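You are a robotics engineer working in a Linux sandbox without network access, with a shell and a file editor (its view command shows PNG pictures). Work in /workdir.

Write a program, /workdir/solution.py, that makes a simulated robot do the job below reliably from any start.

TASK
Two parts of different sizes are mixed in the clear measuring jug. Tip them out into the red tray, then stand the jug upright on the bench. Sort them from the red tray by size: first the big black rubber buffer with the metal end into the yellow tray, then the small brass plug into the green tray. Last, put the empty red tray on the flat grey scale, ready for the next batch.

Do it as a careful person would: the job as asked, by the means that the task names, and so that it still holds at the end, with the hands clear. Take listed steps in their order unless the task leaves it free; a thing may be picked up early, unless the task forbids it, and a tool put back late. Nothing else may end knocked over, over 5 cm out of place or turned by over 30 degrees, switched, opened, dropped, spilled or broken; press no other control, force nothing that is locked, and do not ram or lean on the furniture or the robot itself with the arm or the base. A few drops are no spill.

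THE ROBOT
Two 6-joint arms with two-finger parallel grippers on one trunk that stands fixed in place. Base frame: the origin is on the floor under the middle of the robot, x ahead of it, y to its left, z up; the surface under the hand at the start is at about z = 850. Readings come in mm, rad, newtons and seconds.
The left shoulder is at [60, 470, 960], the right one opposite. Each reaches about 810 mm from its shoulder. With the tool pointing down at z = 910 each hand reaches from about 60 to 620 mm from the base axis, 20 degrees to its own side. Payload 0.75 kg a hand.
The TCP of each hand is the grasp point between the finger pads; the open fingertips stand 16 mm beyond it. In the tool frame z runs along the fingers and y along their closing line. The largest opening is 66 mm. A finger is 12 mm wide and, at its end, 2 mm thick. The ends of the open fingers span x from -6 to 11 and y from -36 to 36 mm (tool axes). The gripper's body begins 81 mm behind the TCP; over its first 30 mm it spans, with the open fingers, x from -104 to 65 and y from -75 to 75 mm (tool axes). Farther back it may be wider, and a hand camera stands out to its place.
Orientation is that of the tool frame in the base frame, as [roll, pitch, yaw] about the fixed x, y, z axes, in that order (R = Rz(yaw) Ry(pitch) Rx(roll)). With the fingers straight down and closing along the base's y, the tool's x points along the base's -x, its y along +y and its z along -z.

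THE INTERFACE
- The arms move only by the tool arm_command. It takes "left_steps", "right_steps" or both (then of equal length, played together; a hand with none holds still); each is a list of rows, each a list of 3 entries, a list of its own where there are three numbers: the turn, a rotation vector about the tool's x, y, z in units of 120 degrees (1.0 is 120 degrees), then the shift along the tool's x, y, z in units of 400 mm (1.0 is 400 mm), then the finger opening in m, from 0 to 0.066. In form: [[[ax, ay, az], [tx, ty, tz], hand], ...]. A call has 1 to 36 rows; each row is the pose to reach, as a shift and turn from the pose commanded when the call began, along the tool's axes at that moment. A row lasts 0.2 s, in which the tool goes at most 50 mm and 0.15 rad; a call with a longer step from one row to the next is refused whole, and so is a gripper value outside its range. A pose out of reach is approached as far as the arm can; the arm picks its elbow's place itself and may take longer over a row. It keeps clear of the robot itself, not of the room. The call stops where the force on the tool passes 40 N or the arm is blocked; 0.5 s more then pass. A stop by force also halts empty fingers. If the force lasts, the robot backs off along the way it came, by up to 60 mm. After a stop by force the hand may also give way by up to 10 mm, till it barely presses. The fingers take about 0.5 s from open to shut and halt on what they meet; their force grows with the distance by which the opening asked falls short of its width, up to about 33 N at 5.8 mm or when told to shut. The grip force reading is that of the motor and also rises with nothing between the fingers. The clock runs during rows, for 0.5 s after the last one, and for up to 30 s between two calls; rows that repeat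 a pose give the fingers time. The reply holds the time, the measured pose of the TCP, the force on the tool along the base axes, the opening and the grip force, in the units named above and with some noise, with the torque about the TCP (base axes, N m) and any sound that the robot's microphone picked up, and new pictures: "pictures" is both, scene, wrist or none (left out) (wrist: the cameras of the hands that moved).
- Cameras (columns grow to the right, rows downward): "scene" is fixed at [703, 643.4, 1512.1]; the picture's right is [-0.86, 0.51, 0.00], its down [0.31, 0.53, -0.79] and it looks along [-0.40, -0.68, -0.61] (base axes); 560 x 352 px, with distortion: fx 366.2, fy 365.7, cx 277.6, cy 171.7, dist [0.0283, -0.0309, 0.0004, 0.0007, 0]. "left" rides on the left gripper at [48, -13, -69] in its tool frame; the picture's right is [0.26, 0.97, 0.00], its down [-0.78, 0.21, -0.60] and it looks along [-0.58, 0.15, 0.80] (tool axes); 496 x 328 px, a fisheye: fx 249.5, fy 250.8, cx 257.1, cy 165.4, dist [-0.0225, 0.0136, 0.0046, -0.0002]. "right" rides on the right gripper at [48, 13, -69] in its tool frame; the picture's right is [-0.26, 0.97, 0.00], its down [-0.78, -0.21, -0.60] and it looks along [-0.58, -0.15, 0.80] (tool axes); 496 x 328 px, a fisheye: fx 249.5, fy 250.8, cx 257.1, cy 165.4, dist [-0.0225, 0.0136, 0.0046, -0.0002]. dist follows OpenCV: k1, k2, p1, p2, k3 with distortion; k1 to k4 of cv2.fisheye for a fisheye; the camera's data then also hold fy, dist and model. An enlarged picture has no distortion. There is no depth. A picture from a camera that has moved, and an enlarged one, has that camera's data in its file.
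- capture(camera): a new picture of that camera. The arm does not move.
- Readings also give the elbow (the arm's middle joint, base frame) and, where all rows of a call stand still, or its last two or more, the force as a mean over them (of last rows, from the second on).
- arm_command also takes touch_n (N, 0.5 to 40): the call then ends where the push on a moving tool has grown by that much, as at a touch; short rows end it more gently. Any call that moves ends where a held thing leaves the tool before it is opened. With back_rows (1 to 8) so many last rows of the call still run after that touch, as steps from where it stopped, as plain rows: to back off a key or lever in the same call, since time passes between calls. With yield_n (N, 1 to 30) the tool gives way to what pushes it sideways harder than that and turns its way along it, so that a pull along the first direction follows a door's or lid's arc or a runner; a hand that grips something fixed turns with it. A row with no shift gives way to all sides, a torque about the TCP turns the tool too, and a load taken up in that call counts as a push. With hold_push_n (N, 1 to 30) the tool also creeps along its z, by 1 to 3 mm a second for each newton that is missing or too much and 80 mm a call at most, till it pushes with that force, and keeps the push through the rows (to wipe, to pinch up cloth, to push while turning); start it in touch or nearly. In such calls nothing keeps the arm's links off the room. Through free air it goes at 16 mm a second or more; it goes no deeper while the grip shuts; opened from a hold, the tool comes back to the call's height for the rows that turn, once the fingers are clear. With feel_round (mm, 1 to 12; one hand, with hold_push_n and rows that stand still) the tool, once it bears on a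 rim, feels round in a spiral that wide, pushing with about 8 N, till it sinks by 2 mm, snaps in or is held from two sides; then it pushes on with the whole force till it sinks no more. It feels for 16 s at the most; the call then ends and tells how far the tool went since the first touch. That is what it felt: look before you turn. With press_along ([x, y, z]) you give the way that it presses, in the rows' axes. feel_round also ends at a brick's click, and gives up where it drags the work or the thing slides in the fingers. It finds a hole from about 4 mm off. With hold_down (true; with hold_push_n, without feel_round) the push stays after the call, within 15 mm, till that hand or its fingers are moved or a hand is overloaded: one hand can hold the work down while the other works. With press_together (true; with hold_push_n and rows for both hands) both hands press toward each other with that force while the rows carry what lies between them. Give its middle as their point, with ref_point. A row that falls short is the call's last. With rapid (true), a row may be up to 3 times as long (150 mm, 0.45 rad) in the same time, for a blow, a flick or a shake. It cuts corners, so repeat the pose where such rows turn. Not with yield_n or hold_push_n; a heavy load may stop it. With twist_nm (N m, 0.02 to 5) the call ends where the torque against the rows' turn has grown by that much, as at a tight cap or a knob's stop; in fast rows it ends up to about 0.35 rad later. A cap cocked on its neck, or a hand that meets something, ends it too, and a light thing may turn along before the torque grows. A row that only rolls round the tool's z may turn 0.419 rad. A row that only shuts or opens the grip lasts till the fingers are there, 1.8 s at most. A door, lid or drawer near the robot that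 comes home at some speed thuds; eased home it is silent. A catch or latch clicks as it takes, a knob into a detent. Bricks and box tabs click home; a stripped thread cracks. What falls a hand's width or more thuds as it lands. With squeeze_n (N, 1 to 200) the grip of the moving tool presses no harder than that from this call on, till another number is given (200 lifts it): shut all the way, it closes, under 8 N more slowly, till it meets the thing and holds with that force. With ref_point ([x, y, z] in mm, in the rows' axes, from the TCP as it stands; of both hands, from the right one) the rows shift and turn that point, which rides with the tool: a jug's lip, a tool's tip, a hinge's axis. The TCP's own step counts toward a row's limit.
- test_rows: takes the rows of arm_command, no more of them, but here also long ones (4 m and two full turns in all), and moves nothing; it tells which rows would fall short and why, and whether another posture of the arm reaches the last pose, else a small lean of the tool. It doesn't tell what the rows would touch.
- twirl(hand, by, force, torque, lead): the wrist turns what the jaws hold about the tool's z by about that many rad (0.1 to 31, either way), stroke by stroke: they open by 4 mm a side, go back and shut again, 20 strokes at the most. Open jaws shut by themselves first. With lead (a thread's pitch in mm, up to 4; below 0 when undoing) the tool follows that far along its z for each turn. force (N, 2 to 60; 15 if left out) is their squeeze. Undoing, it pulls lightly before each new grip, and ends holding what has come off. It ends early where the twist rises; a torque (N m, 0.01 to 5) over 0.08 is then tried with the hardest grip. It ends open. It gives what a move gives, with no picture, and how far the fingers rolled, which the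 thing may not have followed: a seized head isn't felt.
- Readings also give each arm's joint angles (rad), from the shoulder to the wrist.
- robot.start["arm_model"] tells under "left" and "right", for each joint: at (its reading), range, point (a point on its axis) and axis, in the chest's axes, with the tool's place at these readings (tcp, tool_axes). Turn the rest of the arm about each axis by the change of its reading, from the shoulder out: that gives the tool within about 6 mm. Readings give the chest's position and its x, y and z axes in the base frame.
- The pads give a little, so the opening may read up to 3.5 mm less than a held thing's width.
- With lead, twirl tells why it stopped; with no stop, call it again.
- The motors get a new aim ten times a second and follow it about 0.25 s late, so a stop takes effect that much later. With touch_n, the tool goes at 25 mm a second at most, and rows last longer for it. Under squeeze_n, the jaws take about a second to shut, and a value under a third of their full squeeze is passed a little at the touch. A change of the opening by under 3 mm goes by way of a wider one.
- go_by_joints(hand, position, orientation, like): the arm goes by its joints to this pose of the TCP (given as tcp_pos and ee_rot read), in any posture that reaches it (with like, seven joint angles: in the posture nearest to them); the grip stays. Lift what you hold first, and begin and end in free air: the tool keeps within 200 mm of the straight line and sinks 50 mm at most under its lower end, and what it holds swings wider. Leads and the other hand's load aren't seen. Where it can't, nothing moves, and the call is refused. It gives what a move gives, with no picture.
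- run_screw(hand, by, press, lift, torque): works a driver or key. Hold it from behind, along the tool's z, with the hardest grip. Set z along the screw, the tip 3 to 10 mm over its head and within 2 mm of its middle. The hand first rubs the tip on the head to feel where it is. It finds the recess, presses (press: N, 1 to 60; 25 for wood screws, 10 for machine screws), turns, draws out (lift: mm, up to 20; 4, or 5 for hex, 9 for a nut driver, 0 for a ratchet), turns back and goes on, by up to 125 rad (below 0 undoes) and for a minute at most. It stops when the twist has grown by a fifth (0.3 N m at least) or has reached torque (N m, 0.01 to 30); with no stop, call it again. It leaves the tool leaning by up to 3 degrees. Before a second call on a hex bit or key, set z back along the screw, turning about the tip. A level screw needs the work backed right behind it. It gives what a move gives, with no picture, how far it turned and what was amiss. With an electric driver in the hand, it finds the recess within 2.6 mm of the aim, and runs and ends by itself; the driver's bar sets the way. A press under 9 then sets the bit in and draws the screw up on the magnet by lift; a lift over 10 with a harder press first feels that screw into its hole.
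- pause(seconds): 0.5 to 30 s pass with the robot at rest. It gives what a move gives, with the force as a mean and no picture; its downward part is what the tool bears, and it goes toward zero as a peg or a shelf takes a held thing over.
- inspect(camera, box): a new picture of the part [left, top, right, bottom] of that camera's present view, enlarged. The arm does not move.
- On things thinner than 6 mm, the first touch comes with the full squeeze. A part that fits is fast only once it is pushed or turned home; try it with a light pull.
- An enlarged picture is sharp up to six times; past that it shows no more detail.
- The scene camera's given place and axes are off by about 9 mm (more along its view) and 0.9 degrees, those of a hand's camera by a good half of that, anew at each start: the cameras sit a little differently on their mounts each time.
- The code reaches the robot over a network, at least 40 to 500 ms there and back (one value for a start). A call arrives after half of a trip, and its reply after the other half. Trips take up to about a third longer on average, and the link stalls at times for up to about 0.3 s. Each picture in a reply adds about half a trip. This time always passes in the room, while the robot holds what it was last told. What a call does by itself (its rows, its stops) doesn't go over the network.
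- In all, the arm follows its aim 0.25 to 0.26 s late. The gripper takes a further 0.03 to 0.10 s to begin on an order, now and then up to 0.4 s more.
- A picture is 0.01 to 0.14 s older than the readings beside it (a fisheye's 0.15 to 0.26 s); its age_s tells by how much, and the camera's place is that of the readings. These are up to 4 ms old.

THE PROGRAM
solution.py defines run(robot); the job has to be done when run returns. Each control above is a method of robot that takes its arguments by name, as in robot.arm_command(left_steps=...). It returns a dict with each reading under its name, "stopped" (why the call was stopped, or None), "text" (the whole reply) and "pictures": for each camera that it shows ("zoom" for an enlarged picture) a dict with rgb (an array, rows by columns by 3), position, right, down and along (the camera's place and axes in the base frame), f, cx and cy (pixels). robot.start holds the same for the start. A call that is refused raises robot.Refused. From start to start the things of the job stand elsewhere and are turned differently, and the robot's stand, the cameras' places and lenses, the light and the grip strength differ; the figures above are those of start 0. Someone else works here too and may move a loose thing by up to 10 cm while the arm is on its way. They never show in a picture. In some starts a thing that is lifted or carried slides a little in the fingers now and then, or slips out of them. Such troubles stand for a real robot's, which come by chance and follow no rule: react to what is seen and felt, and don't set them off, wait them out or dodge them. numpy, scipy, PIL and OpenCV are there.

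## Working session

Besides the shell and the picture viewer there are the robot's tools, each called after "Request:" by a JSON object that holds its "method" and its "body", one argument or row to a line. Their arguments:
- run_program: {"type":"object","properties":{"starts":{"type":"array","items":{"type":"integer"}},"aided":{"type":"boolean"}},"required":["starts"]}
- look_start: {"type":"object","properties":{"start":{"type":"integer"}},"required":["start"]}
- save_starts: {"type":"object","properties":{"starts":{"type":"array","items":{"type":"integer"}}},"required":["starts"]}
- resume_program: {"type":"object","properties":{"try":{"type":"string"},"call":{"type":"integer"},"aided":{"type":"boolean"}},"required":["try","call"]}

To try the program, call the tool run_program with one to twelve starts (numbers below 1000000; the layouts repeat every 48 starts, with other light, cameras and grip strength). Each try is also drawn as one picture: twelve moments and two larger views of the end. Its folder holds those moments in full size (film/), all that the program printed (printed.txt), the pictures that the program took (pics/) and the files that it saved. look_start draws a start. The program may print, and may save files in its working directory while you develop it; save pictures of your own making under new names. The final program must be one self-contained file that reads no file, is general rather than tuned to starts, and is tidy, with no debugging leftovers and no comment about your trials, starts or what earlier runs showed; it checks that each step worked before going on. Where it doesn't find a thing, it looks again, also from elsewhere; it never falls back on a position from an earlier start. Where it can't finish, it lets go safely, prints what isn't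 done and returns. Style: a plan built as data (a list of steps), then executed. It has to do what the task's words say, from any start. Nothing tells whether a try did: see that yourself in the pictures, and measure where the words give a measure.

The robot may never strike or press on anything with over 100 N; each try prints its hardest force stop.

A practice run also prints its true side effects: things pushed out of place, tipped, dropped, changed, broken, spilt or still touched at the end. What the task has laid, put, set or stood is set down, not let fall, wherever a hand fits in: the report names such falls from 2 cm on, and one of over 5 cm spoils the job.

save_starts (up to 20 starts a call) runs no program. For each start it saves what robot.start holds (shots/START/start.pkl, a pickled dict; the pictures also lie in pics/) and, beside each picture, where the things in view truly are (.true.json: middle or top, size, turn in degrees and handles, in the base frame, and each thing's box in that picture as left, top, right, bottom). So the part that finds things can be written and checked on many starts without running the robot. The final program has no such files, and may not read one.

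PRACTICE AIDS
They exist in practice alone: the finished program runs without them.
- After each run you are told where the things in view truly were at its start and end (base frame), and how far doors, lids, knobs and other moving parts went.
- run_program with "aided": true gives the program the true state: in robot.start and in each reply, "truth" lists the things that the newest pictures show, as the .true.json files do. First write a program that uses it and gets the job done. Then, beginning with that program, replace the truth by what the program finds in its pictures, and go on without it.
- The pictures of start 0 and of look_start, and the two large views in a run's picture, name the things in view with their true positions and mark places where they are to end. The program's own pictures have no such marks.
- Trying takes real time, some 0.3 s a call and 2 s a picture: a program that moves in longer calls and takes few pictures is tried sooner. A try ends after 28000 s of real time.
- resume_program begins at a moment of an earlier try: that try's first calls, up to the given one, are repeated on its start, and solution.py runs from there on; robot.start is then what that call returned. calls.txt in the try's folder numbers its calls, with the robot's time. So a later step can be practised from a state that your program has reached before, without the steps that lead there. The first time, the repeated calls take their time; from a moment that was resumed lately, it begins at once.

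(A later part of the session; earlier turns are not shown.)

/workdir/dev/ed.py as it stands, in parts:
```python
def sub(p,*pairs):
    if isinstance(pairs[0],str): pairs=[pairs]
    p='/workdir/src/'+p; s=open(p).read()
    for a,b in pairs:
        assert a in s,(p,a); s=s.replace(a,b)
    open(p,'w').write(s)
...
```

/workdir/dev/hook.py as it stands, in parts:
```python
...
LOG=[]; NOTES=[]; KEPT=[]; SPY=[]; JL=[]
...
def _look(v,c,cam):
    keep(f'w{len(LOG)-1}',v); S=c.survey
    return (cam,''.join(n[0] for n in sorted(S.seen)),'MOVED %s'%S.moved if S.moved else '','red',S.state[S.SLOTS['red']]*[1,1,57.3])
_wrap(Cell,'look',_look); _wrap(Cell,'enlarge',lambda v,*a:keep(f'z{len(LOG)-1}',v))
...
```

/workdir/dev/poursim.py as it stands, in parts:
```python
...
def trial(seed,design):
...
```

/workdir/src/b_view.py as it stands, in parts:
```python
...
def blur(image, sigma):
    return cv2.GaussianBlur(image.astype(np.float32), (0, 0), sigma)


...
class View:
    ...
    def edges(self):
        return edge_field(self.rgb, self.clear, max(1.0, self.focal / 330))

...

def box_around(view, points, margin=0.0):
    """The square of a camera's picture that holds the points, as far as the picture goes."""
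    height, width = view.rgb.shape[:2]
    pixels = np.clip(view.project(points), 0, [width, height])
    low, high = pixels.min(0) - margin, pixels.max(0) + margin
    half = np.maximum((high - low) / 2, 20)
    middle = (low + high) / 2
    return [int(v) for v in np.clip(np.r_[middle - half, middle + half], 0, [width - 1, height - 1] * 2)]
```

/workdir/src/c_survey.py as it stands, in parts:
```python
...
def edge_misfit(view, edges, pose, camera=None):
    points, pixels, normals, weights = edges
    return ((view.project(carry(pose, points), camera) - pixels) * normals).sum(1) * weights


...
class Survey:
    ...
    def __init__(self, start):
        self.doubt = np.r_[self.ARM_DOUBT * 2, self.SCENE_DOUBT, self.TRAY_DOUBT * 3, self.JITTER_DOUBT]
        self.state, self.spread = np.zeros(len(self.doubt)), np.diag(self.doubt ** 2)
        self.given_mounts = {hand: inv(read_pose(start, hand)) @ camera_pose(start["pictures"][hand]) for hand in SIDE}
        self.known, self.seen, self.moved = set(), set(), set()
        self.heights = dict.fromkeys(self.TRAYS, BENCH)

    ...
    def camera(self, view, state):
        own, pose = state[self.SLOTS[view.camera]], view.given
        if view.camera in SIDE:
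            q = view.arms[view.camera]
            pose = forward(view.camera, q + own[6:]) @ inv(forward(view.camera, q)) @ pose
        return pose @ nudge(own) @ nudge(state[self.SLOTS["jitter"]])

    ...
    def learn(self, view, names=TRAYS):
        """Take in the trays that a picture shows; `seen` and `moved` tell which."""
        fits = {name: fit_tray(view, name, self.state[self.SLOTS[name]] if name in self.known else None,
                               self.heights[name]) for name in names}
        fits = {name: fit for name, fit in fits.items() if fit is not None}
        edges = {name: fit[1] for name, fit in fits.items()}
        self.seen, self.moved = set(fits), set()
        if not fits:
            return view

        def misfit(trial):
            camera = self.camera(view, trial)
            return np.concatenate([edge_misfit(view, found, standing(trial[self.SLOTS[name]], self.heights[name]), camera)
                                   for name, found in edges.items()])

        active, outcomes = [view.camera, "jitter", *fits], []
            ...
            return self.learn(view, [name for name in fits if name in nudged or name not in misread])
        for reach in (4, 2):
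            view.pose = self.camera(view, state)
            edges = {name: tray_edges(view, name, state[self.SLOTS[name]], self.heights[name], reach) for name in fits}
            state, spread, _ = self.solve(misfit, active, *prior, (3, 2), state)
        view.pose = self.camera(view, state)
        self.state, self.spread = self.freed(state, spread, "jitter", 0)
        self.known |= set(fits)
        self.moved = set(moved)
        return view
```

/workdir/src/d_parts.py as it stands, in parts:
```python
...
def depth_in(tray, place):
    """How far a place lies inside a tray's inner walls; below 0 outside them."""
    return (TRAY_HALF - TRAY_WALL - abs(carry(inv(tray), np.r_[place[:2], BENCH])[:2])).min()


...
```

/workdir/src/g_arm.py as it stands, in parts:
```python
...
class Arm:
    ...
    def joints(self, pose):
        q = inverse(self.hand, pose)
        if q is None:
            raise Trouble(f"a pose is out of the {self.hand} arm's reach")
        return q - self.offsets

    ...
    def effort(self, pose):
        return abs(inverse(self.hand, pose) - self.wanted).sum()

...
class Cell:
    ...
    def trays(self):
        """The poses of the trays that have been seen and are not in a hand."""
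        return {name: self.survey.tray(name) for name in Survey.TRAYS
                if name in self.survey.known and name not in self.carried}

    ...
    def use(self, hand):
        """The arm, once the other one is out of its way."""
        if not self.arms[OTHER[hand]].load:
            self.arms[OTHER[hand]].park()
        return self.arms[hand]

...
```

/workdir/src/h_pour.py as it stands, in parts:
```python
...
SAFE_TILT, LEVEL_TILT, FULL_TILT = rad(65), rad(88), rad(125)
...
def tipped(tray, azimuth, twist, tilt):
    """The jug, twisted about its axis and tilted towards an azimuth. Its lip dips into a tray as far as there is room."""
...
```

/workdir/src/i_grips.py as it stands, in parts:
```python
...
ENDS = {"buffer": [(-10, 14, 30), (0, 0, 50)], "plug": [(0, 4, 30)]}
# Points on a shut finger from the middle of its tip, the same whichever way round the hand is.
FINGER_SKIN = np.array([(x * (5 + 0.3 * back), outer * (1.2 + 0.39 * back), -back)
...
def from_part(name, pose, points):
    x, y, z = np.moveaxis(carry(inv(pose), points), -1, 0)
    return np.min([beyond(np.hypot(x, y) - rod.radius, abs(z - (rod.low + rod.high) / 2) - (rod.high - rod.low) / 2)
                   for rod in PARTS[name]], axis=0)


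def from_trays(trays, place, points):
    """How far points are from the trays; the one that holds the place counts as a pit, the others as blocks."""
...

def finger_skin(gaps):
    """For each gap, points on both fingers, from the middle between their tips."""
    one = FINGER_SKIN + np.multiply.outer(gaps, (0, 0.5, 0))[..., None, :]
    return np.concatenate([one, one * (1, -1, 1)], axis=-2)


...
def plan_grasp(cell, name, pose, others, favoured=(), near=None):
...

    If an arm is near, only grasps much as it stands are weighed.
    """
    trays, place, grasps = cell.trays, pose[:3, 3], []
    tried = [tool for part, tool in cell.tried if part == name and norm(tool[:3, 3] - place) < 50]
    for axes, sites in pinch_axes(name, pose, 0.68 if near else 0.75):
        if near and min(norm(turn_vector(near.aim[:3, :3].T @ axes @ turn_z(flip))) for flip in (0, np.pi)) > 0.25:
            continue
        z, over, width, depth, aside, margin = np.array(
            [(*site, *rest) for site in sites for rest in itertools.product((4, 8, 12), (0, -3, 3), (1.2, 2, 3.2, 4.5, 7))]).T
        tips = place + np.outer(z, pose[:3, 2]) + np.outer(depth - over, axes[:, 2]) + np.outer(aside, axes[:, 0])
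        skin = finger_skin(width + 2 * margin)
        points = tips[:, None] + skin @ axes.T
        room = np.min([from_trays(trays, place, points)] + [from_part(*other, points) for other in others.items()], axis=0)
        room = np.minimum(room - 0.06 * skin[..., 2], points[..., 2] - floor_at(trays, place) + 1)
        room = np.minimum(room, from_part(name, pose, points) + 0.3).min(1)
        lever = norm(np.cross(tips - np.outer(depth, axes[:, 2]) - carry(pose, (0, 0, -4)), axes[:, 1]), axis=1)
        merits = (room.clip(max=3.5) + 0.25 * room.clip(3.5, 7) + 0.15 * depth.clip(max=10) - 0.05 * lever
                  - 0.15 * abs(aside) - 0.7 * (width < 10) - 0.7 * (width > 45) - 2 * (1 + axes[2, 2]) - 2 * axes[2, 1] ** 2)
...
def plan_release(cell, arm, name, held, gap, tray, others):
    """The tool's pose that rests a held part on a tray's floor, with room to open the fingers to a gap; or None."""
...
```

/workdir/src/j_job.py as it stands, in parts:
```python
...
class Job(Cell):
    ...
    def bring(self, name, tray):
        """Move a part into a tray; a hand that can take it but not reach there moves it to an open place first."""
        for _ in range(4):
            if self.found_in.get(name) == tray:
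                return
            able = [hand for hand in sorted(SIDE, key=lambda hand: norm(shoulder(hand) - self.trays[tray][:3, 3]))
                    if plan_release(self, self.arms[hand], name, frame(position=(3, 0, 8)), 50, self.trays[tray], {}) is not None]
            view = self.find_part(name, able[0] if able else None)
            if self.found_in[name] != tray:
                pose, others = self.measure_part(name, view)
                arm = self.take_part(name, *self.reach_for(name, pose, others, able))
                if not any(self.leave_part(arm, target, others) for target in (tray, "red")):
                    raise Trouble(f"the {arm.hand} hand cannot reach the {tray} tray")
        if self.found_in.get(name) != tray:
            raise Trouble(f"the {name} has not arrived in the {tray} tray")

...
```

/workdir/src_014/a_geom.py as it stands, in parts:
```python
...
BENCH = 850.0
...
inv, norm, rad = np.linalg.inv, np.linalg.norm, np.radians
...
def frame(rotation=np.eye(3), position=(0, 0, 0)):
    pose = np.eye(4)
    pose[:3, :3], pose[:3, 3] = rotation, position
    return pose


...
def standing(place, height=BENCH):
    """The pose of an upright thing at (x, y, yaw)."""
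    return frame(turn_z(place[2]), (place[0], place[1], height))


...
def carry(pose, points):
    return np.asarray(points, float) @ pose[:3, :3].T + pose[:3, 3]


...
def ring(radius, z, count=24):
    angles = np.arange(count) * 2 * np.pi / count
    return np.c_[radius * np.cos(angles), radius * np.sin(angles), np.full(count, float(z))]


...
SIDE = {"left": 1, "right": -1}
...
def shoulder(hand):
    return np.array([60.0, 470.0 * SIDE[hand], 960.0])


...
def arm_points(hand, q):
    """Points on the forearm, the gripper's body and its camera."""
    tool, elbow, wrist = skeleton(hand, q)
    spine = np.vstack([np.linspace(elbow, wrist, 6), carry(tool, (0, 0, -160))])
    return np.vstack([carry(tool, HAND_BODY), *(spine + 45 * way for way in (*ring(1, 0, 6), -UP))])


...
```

```bash
cd /workdir; cp -r src src_018; awk 'length>120 {print FILENAME":"FNR": "length}' src/*.py | wc -l; awk 'length>120 {print FILENAME":"FNR": "$0}' src/*.py; cat > dev/unused.py <<'E'
import ast,re,glob,collections
s=''.join(open(f).read() for f in sorted(glob.glob('/workdir/src/[a-y]_*.py')))
t=ast.parse(s); use=collections.Counter()
for n in ast.walk(t):
    if isinstance(n,ast.Name) and isinstance(n.ctx,ast.Load): use[n.id]+=1
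    if isinstance(n,ast.Attribute) and isinstance(n.ctx,ast.Load): use[n.attr]+=1
for n in ast.walk(t):
    if isinstance(n,(ast.FunctionDef,ast.ClassDef)) and not use[n.name]: print('def',n.name)
    if isinstance(n,ast.Name) and isinstance(n.ctx,ast.Store) and not use[n.id] and n.id!='_': print('name',n.id)
    if isinstance(n,ast.Attribute) and isinstance(n.ctx,ast.Store) and not use[n.attr]: print('attr',n.attr)
    if isinstance(n,ast.alias) and not use[(n.asname or n.name)]: print('import',n.name)
    if isinstance(n,ast.FunctionDef):
        loc={m.id for m in ast.walk(n) if isinstance(m,ast.Name) and isinstance(m.ctx,ast.Load)}
        for a in n.args.args:
            if a.arg not in loc and a.arg!='self': print('arg',n.name,a.arg)
        for m in ast.walk(n):
            if isinstance(m,ast.Name) and isinstance(m.ctx,ast.Store) and m.id not in loc and m.id!='_': print('local',n.name,m.id)
E
python dev/unused.py; cat dev/ed.py; cat dev/mk.sh
```

```text
21
src/b_view.py:27:     field = sum(part * (blur(image, 2 * size) - 0.7 * blur(image, 8 * size)) for part, image in ((1, field.real), (1j, field.imag)))
src/c_survey.py:219:             return np.concatenate([edge_misfit(view, found, standing(trial[self.SLOTS[name]], self.heights[name]), camera)
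src/d_parts.py:25:                 **{name: np.where(inside > 0, seen[name] + yellow * seen["glare"], seen[name].clip(max=0) + seen["glint"])
src/d_parts.py:50:         at = middles.imag.round().astype(int).clip(0, len(covered) - 1), middles.real.round().astype(int).clip(0, covered.shape[1] - 1)
src/d_parts.py:54:         match, shown = (evidence[kind][window][shape > covered].sum() * size ** 2 for kind in (rods[k].material, "shown"))
src/d_parts.py:75:     score = (blur(plan, 0.5 * radius / cell) - blur(plan, 1.5 * radius / cell)) * (norm(grid - middle[:2], axis=2) < reach)
src/e_shapes.py:65:     """The mean support for a thing's lines, which may depend on the eye's place; unseen ones count a little against it."""
src/g_arm.py:136:         bodies = [np.vstack([arm_points(self.hand, self.joints(pose) + self.offsets), carry(pose, tip)]) for pose in poses]
src/h_pour.py:22:     """The jug, twisted about its axis and tilted towards an azimuth. Its lip dips into a tray as far as there is room."""
src/h_pour.py:42:         poses = [tipped(tray, azimuth, twist, tilt) for tilt in (SAFE_TILT, *np.linspace(LEVEL_TILT, FULL_TILT + 0.05, 5))]
src/h_pour.py:57:     footprints = np.array([carry(standing(place), np.vstack([ring(r, 0) for r in (15, 30, 45, 58)])) for place in places])
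src/i_grips.py:66:             [(*site, *rest) for site in sites for rest in itertools.product((4, 8, 12), (0, -3, 3), (1.2, 2, 3.2, 4.5, 7))]).T
src/i_grips.py:70:         room = np.min([from_trays(trays, place, points)] + [from_part(*other, points) for other in others.items()], axis=0)
src/i_grips.py:75:                   - 0.15 * abs(aside) - 0.7 * (width < 10) - 0.7 * (width > 45) - 2 * (1 + axes[2, 2]) - 2 * axes[2, 1] ** 2)
src/i_grips.py:100:         room = np.min([from_trays(cell.trays, part[:3, 3], points)] + [from_part(*other, points) for other in others.items()])
src/i_grips.py:101:         merit = 0.04 * min(room, 20) - 0.03 * (part[2, 3] + rise[2] - BENCH) - 0.004 * np.hypot(x, y) - 0.03 * arm.effort(tool)
src/j_job.py:101:         """The pose in which to stand the carried jug: easy to reach, and far from the trays, most of all the red one."""
src/j_job.py:186:                 self.found_in[name] = next((tray for tray, at in self.trays.items() if depth_in(at, pose[:2, 3]) > 0), None)
src/j_job.py:191:         """Find a part, in and around the trays nearest to where it was and then all over. Returns a close view of it."""
src/j_job.py:219:         """Poise a hand over a part, a favoured one if it has a good grasp. Returns the pose seen from there and the grasp."""
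src/j_job.py:275:                     if plan_release(self, self.arms[hand], name, frame(position=(3, 0, 8)), 50, self.trays[tray], {}) is not None]
local spot_shape score
local spot_shape score
def run
def sub(p,*pairs):
    if isinstance(pairs[0],str): pairs=[pairs]
    p='/workdir/src/'+p; s=open(p).read()
    for a,b in pairs:
        assert a in s,(p,a); s=s.replace(a,b)
    open(p,'w').write(s)
def cut(p,a,b,new):
    p='/workdir/src/'+p; s=open(p).read(); i=s.index(a); j=s.index(b,i) if b else len(s)
    open(p,'w').write(s[:i]+new+s[j:])
#!/bin/sh
cd /workdir; cat src/[a-y]_*.py "$@" dev/hook.py > solution.py; python -c "import ast;ast.parse(open('/workdir/solution.py').read())"; date
```

```bash
cd /workdir/dev; cat > tidy.py <<'E'
from ed import *
sub('b_view.py',
 ('''    field = sum(part * (blur(image, 2 * size) - 0.7 * blur(image, 8 * size)) for part, image in ((1, field.real), (1j, field.imag)))
''','''    real, imaginary = (blur(part, 2 * size) - 0.7 * blur(part, 8 * size) for part in (field.real, field.imag))
    field = real + 1j * imaginary
'''),
 ('def box_around(view, points, margin=0.0):\n    """The square of','def box_around(view, points):\n    """The part of'),
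 ('pixels.min(0) - margin, pixels.max(0) + margin','pixels.min(0), pixels.max(0)'))
sub('c_survey.py',
 ('''            camera = self.camera(view, trial)
            return np.concatenate([edge_misfit(view, found, standing(trial[self.SLOTS[name]], self.heights[name]), camera)
                                   for name, found in edges.items()])
''','''            camera = self.camera(view, trial)
            poses = {name: standing(trial[self.SLOTS[name]], self.heights[name]) for name in edges}
            return np.concatenate([edge_misfit(view, edges[name], poses[name], camera) for name in edges])
'''),
 ('self.known, self.seen, self.moved = set(), set(), set()','self.known, self.seen = set(), set()'),
 ('`seen` and `moved` tell which','`seen` tells which. Any of them may have been moved'),
 ('self.seen, self.moved = set(fits), set()','self.seen = set(fits)'),
 ('        self.moved = set(moved)\n',''))
sub('d_parts.py',
 ('''                **{name: np.where(inside > 0, seen[name] + yellow * seen["glare"], seen[name].clip(max=0) + seen["glint"])
                   for name in ("metal", "mirror")}}
''','''                **{name: np.where(inside > 0, seen[name] + yellow * seen["glare"],
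                                  seen[name].clip(max=0) + seen["glint"]) for name in ("metal", "mirror")}}
'''),
 ('''        at = middles.imag.round().astype(int).clip(0, len(covered) - 1), middles.real.round().astype(int).clip(0, covered.shape[1] - 1)
''','''        at = tuple(part.round().astype(int).clip(0, count - 1)
                   for part, count in zip((middles.imag, middles.real), covered.shape))
'''),
 ('''        match, shown = (evidence[kind][window][shape > covered].sum() * size ** 2 for kind in (rods[k].material, "shown"))
''','''        match, shown = (evidence[kind][window][shape > covered].sum() * size ** 2
                        for kind in (rods[k].material, "shown"))
'''),
 ('''    score = (blur(plan, 0.5 * radius / cell) - blur(plan, 1.5 * radius / cell)) * (norm(grid - middle[:2], axis=2) < reach)
''','''    score = blur(plan, 0.5 * radius / cell) - blur(plan, 1.5 * radius / cell)
    score *= norm(grid - middle[:2], axis=2) < reach
'''))
sub('e_shapes.py',
 ('''"""The mean support for a thing's lines, which may depend on the eye's place; unseen ones count a little against it."""''',
  '''"""The mean support for a thing's lines, which may depend on the eye's place; unseen ones count against it."""'''))
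sub('g_arm.py',
 ('''        bodies = [np.vstack([arm_points(self.hand, self.joints(pose) + self.offsets), carry(pose, tip)]) for pose in poses]
''','''        bodies = [np.vstack([arm_points(self.hand, self.joints(pose) + self.offsets), carry(pose, tip)])
                  for pose in poses]
'''))
sub('h_pour.py',
 ('''"""The jug, twisted about its axis and tilted towards an azimuth. Its lip dips into a tray as far as there is room."""''',
  '''"""The jug, twisted about its axis and tilted towards an azimuth, its lip as deep in a tray as there is room."""'''),
 ('''        poses = [tipped(tray, azimuth, twist, tilt) for tilt in (SAFE_TILT, *np.linspace(LEVEL_TILT, FULL_TILT + 0.05, 5))]
''','''        tilts = (SAFE_TILT, *np.linspace(LEVEL_TILT, FULL_TILT + 0.05, 5))
        poses = [tipped(tray, azimuth, twist, tilt) for tilt in tilts]
'''),
 ('''    footprints = np.array([carry(standing(place), np.vstack([ring(r, 0) for r in (15, 30, 45, 58)])) for place in places])
''','''    foot = np.vstack([ring(radius, 0) for radius in (15, 30, 45, 58)])
    footprints = np.array([carry(standing(place), foot) for place in places])
'''))
sub('i_grips.py',
 ('''        z, over, width, depth, aside, margin = np.array(
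            [(*site, *rest) for site in sites for rest in itertools.product((4, 8, 12), (0, -3, 3), (1.2, 2, 3.2, 4.5, 7))]).T
''','''        z, over, width, depth, aside, margin = np.array([(*site, *way) for site in sites for way in PINCHES]).T
'''),
 ('''# Points on a shut finger''','''# How deep the tips go past such a place, how far aside, and how much wider than the part they open on each side.
PINCHES = list(itertools.product((4, 8, 12), (0, -3, 3), (1.2, 2, 3.2, 4.5, 7)))
# Points on a shut finger'''),
 ('''        room = np.min([from_trays(trays, place, points)] + [from_part(*other, points) for other in others.items()], axis=0)
''','''        room = from_all(trays, others, place, points)
'''),
 ('''                  - 0.15 * abs(aside) - 0.7 * (width < 10) - 0.7 * (width > 45) - 2 * (1 + axes[2, 2]) - 2 * axes[2, 1] ** 2)
''','''                  - 0.15 * abs(aside) - 0.7 * (width < 10) - 0.7 * (width > 45)
                  - 2 * (1 + axes[2, 2]) - 2 * axes[2, 1] ** 2)
'''),
 ('''        room = np.min([from_trays(cell.trays, part[:3, 3], points)] + [from_part(*other, points) for other in others.items()])
        merit = 0.04 * min(room, 20) - 0.03 * (part[2, 3] + rise[2] - BENCH) - 0.004 * np.hypot(x, y) - 0.03 * arm.effort(tool)
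''','''        room = from_all(cell.trays, others, part[:3, 3], points).min()
        merit = (0.04 * min(room, 20) - 0.03 * (part[2, 3] + rise[2] - BENCH) - 0.004 * np.hypot(x, y)
                 - 0.03 * arm.effort(tool))
'''),
 ('''def finger_skin(gaps):''','''def from_all(trays, parts, place, points):
    return np.min([from_trays(trays, place, points)] + [from_part(*part, points) for part in parts.items()], axis=0)


def finger_skin(gaps):'''))
sub('j_job.py',
 ('''"""The pose in which to stand the carried jug: easy to reach, and far from the trays, most of all the red one."""''',
  '''"""Where to stand the carried jug: easy to reach, and far from the trays, most of all the red one."""'''),
 ('''                self.found_in[name] = next((tray for tray, at in self.trays.items() if depth_in(at, pose[:2, 3]) > 0), None)
''','''                around = [tray for tray, at in self.trays.items() if depth_in(at, pose[:2, 3]) > 0]
                self.found_in[name] = around[0] if around else None
'''),
 ('''"""Find a part, in and around the trays nearest to where it was and then all over. Returns a close view of it."""''',
  '''"""Find a part, in and around the trays nearest to where it was, then all over. Returns a close view of it."""'''),
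 ('''"""Poise a hand over a part, a favoured one if it has a good grasp. Returns the pose seen from there and the grasp."""''',
  '''"""Poise a hand over a part, a favoured one if it can. Returns the part's pose from there and the grasp."""'''),
 ('''            able = [hand for hand in sorted(SIDE, key=lambda hand: norm(shoulder(hand) - self.trays[tray][:3, 3]))
                    if plan_release(self, self.arms[hand], name, frame(position=(3, 0, 8)), 50, self.trays[tray], {}) is not None]
''','''            goal, held = self.trays[tray], frame(position=(3, 0, 8))
            able = [hand for hand in sorted(SIDE, key=lambda hand: norm(shoulder(hand) - goal[:3, 3]))
                    if plan_release(self, self.arms[hand], name, held, 50, goal, {}) is not None]
'''))
E
python tidy.py; python - <<'E'
p='/workdir/dev/hook.py'; s=open(p).read()
s=s.replace("""    return (cam,''.join(n[0] for n in sorted(S.seen)),'MOVED %s'%S.moved if S.moved else '',""","""    now={n:S.state[S.SLOTS[n]][:2].copy() for n in S.known&set(S.TRAYS)}; mv={n:int(norm(now[n]-LAST[n])) for n in now if n in LAST and norm(now[n]-LAST[n])>12}; LAST.update(now)
    return (cam,''.join(n[0] for n in sorted(S.seen)),'MOVED %s'%mv if mv else '',""").replace("LOG=[];","LAST={}; LOG=[];")
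open(p,'w').write(s)
E
cd ..; awk 'length>120 {print FILENAME":"FNR": "$0}' src/*.py; python dev/unused.py; sh dev/mk.sh; cat dev/dg.py; grep -n "\.moved" -r src dev/hook.py
```

```text
local spot_shape score
local spot_shape score
def run
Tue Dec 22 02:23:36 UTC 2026
"""dg.py NNN: digest of the notes of a batch"""
import sys,glob,re
for d in sorted(glob.glob(f'/workdir/runs/{sys.argv[1]}_start*')):
    try: L=open(d+'/notes.txt').read().split('\n')
    except OSError: print(d,'no notes'); continue
    out={}
    def add(k,v): out.setdefault(k,[]).append(v)
    for l in L:
        m=re.match(r'\[(\d+)\] (\S+) ?(.*)',l)
        if not m:
            if l.strip(): add('!',l.strip()[:100])
            continue
        c,k,r=m.groups()
        if k in('refit_jug','fit_jug'): add('jug',r.split()[0][1:])
        elif k=='refit_scale': add('scale',r.split()[0][1:])
        elif k=='fit_part': add(r.split()[0][:4],r.split()[-1].replace('0.','.')+'@'+re.search(r'tilt(\d+)',r).group(1))
        elif k=='plan_grasp': add('grasp','None' if 'None' in r else '%s%s/%s/%s'%(r.split()[2][0],r.split()[1][1:4],r.split()[-2][:-3],r.split()[-1][:-4]))
        elif k=='close_in': add('gap',r.split()[-1][:-1])
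        elif k in('FAILED','STOPPED','SOUND'): add('!',f'[{c}] {k[:4]} {r[:70]}')
        elif k=='look' and 'MOVED' in r: add('!',f'[{c}] moved '+re.search(r'\{.*\}',r).group(0))
        elif k=='cpu': add('cpu',r[:-3])
    print(d.split('/')[-1][4:],' | '.join(k+' '+' '.join(v) for k,v in out.items() if k!='!'))
    for x in out.get('!',[]): print('     ',x)
```

```bash
cd /workdir; ls runs | wc -l; for d in runs/0*; do grep -h "slipped" $d/printed.txt 2>/dev/null | sed "s|^|${d#runs/} |"; done | cut -c1-110
```

```text
79
012_start10 Could not put the plug into the green tray: it slipped from the right hand.
012_start6 Could not put the red tray on the scale: it slipped from the right hand.
012_start8 Could not put the plug into the green tray: it slipped from the left hand.
014_start23 Could not put the buffer into the yellow tray: it slipped from the left hand.
018_start2014 Could not put the red tray on the scale: it slipped from the right hand.
018_start2079 Could not put the plug into the green tray: it slipped from the right hand.
018_start2079 Could not put the plug into the green tray: it slipped from the left hand.
```

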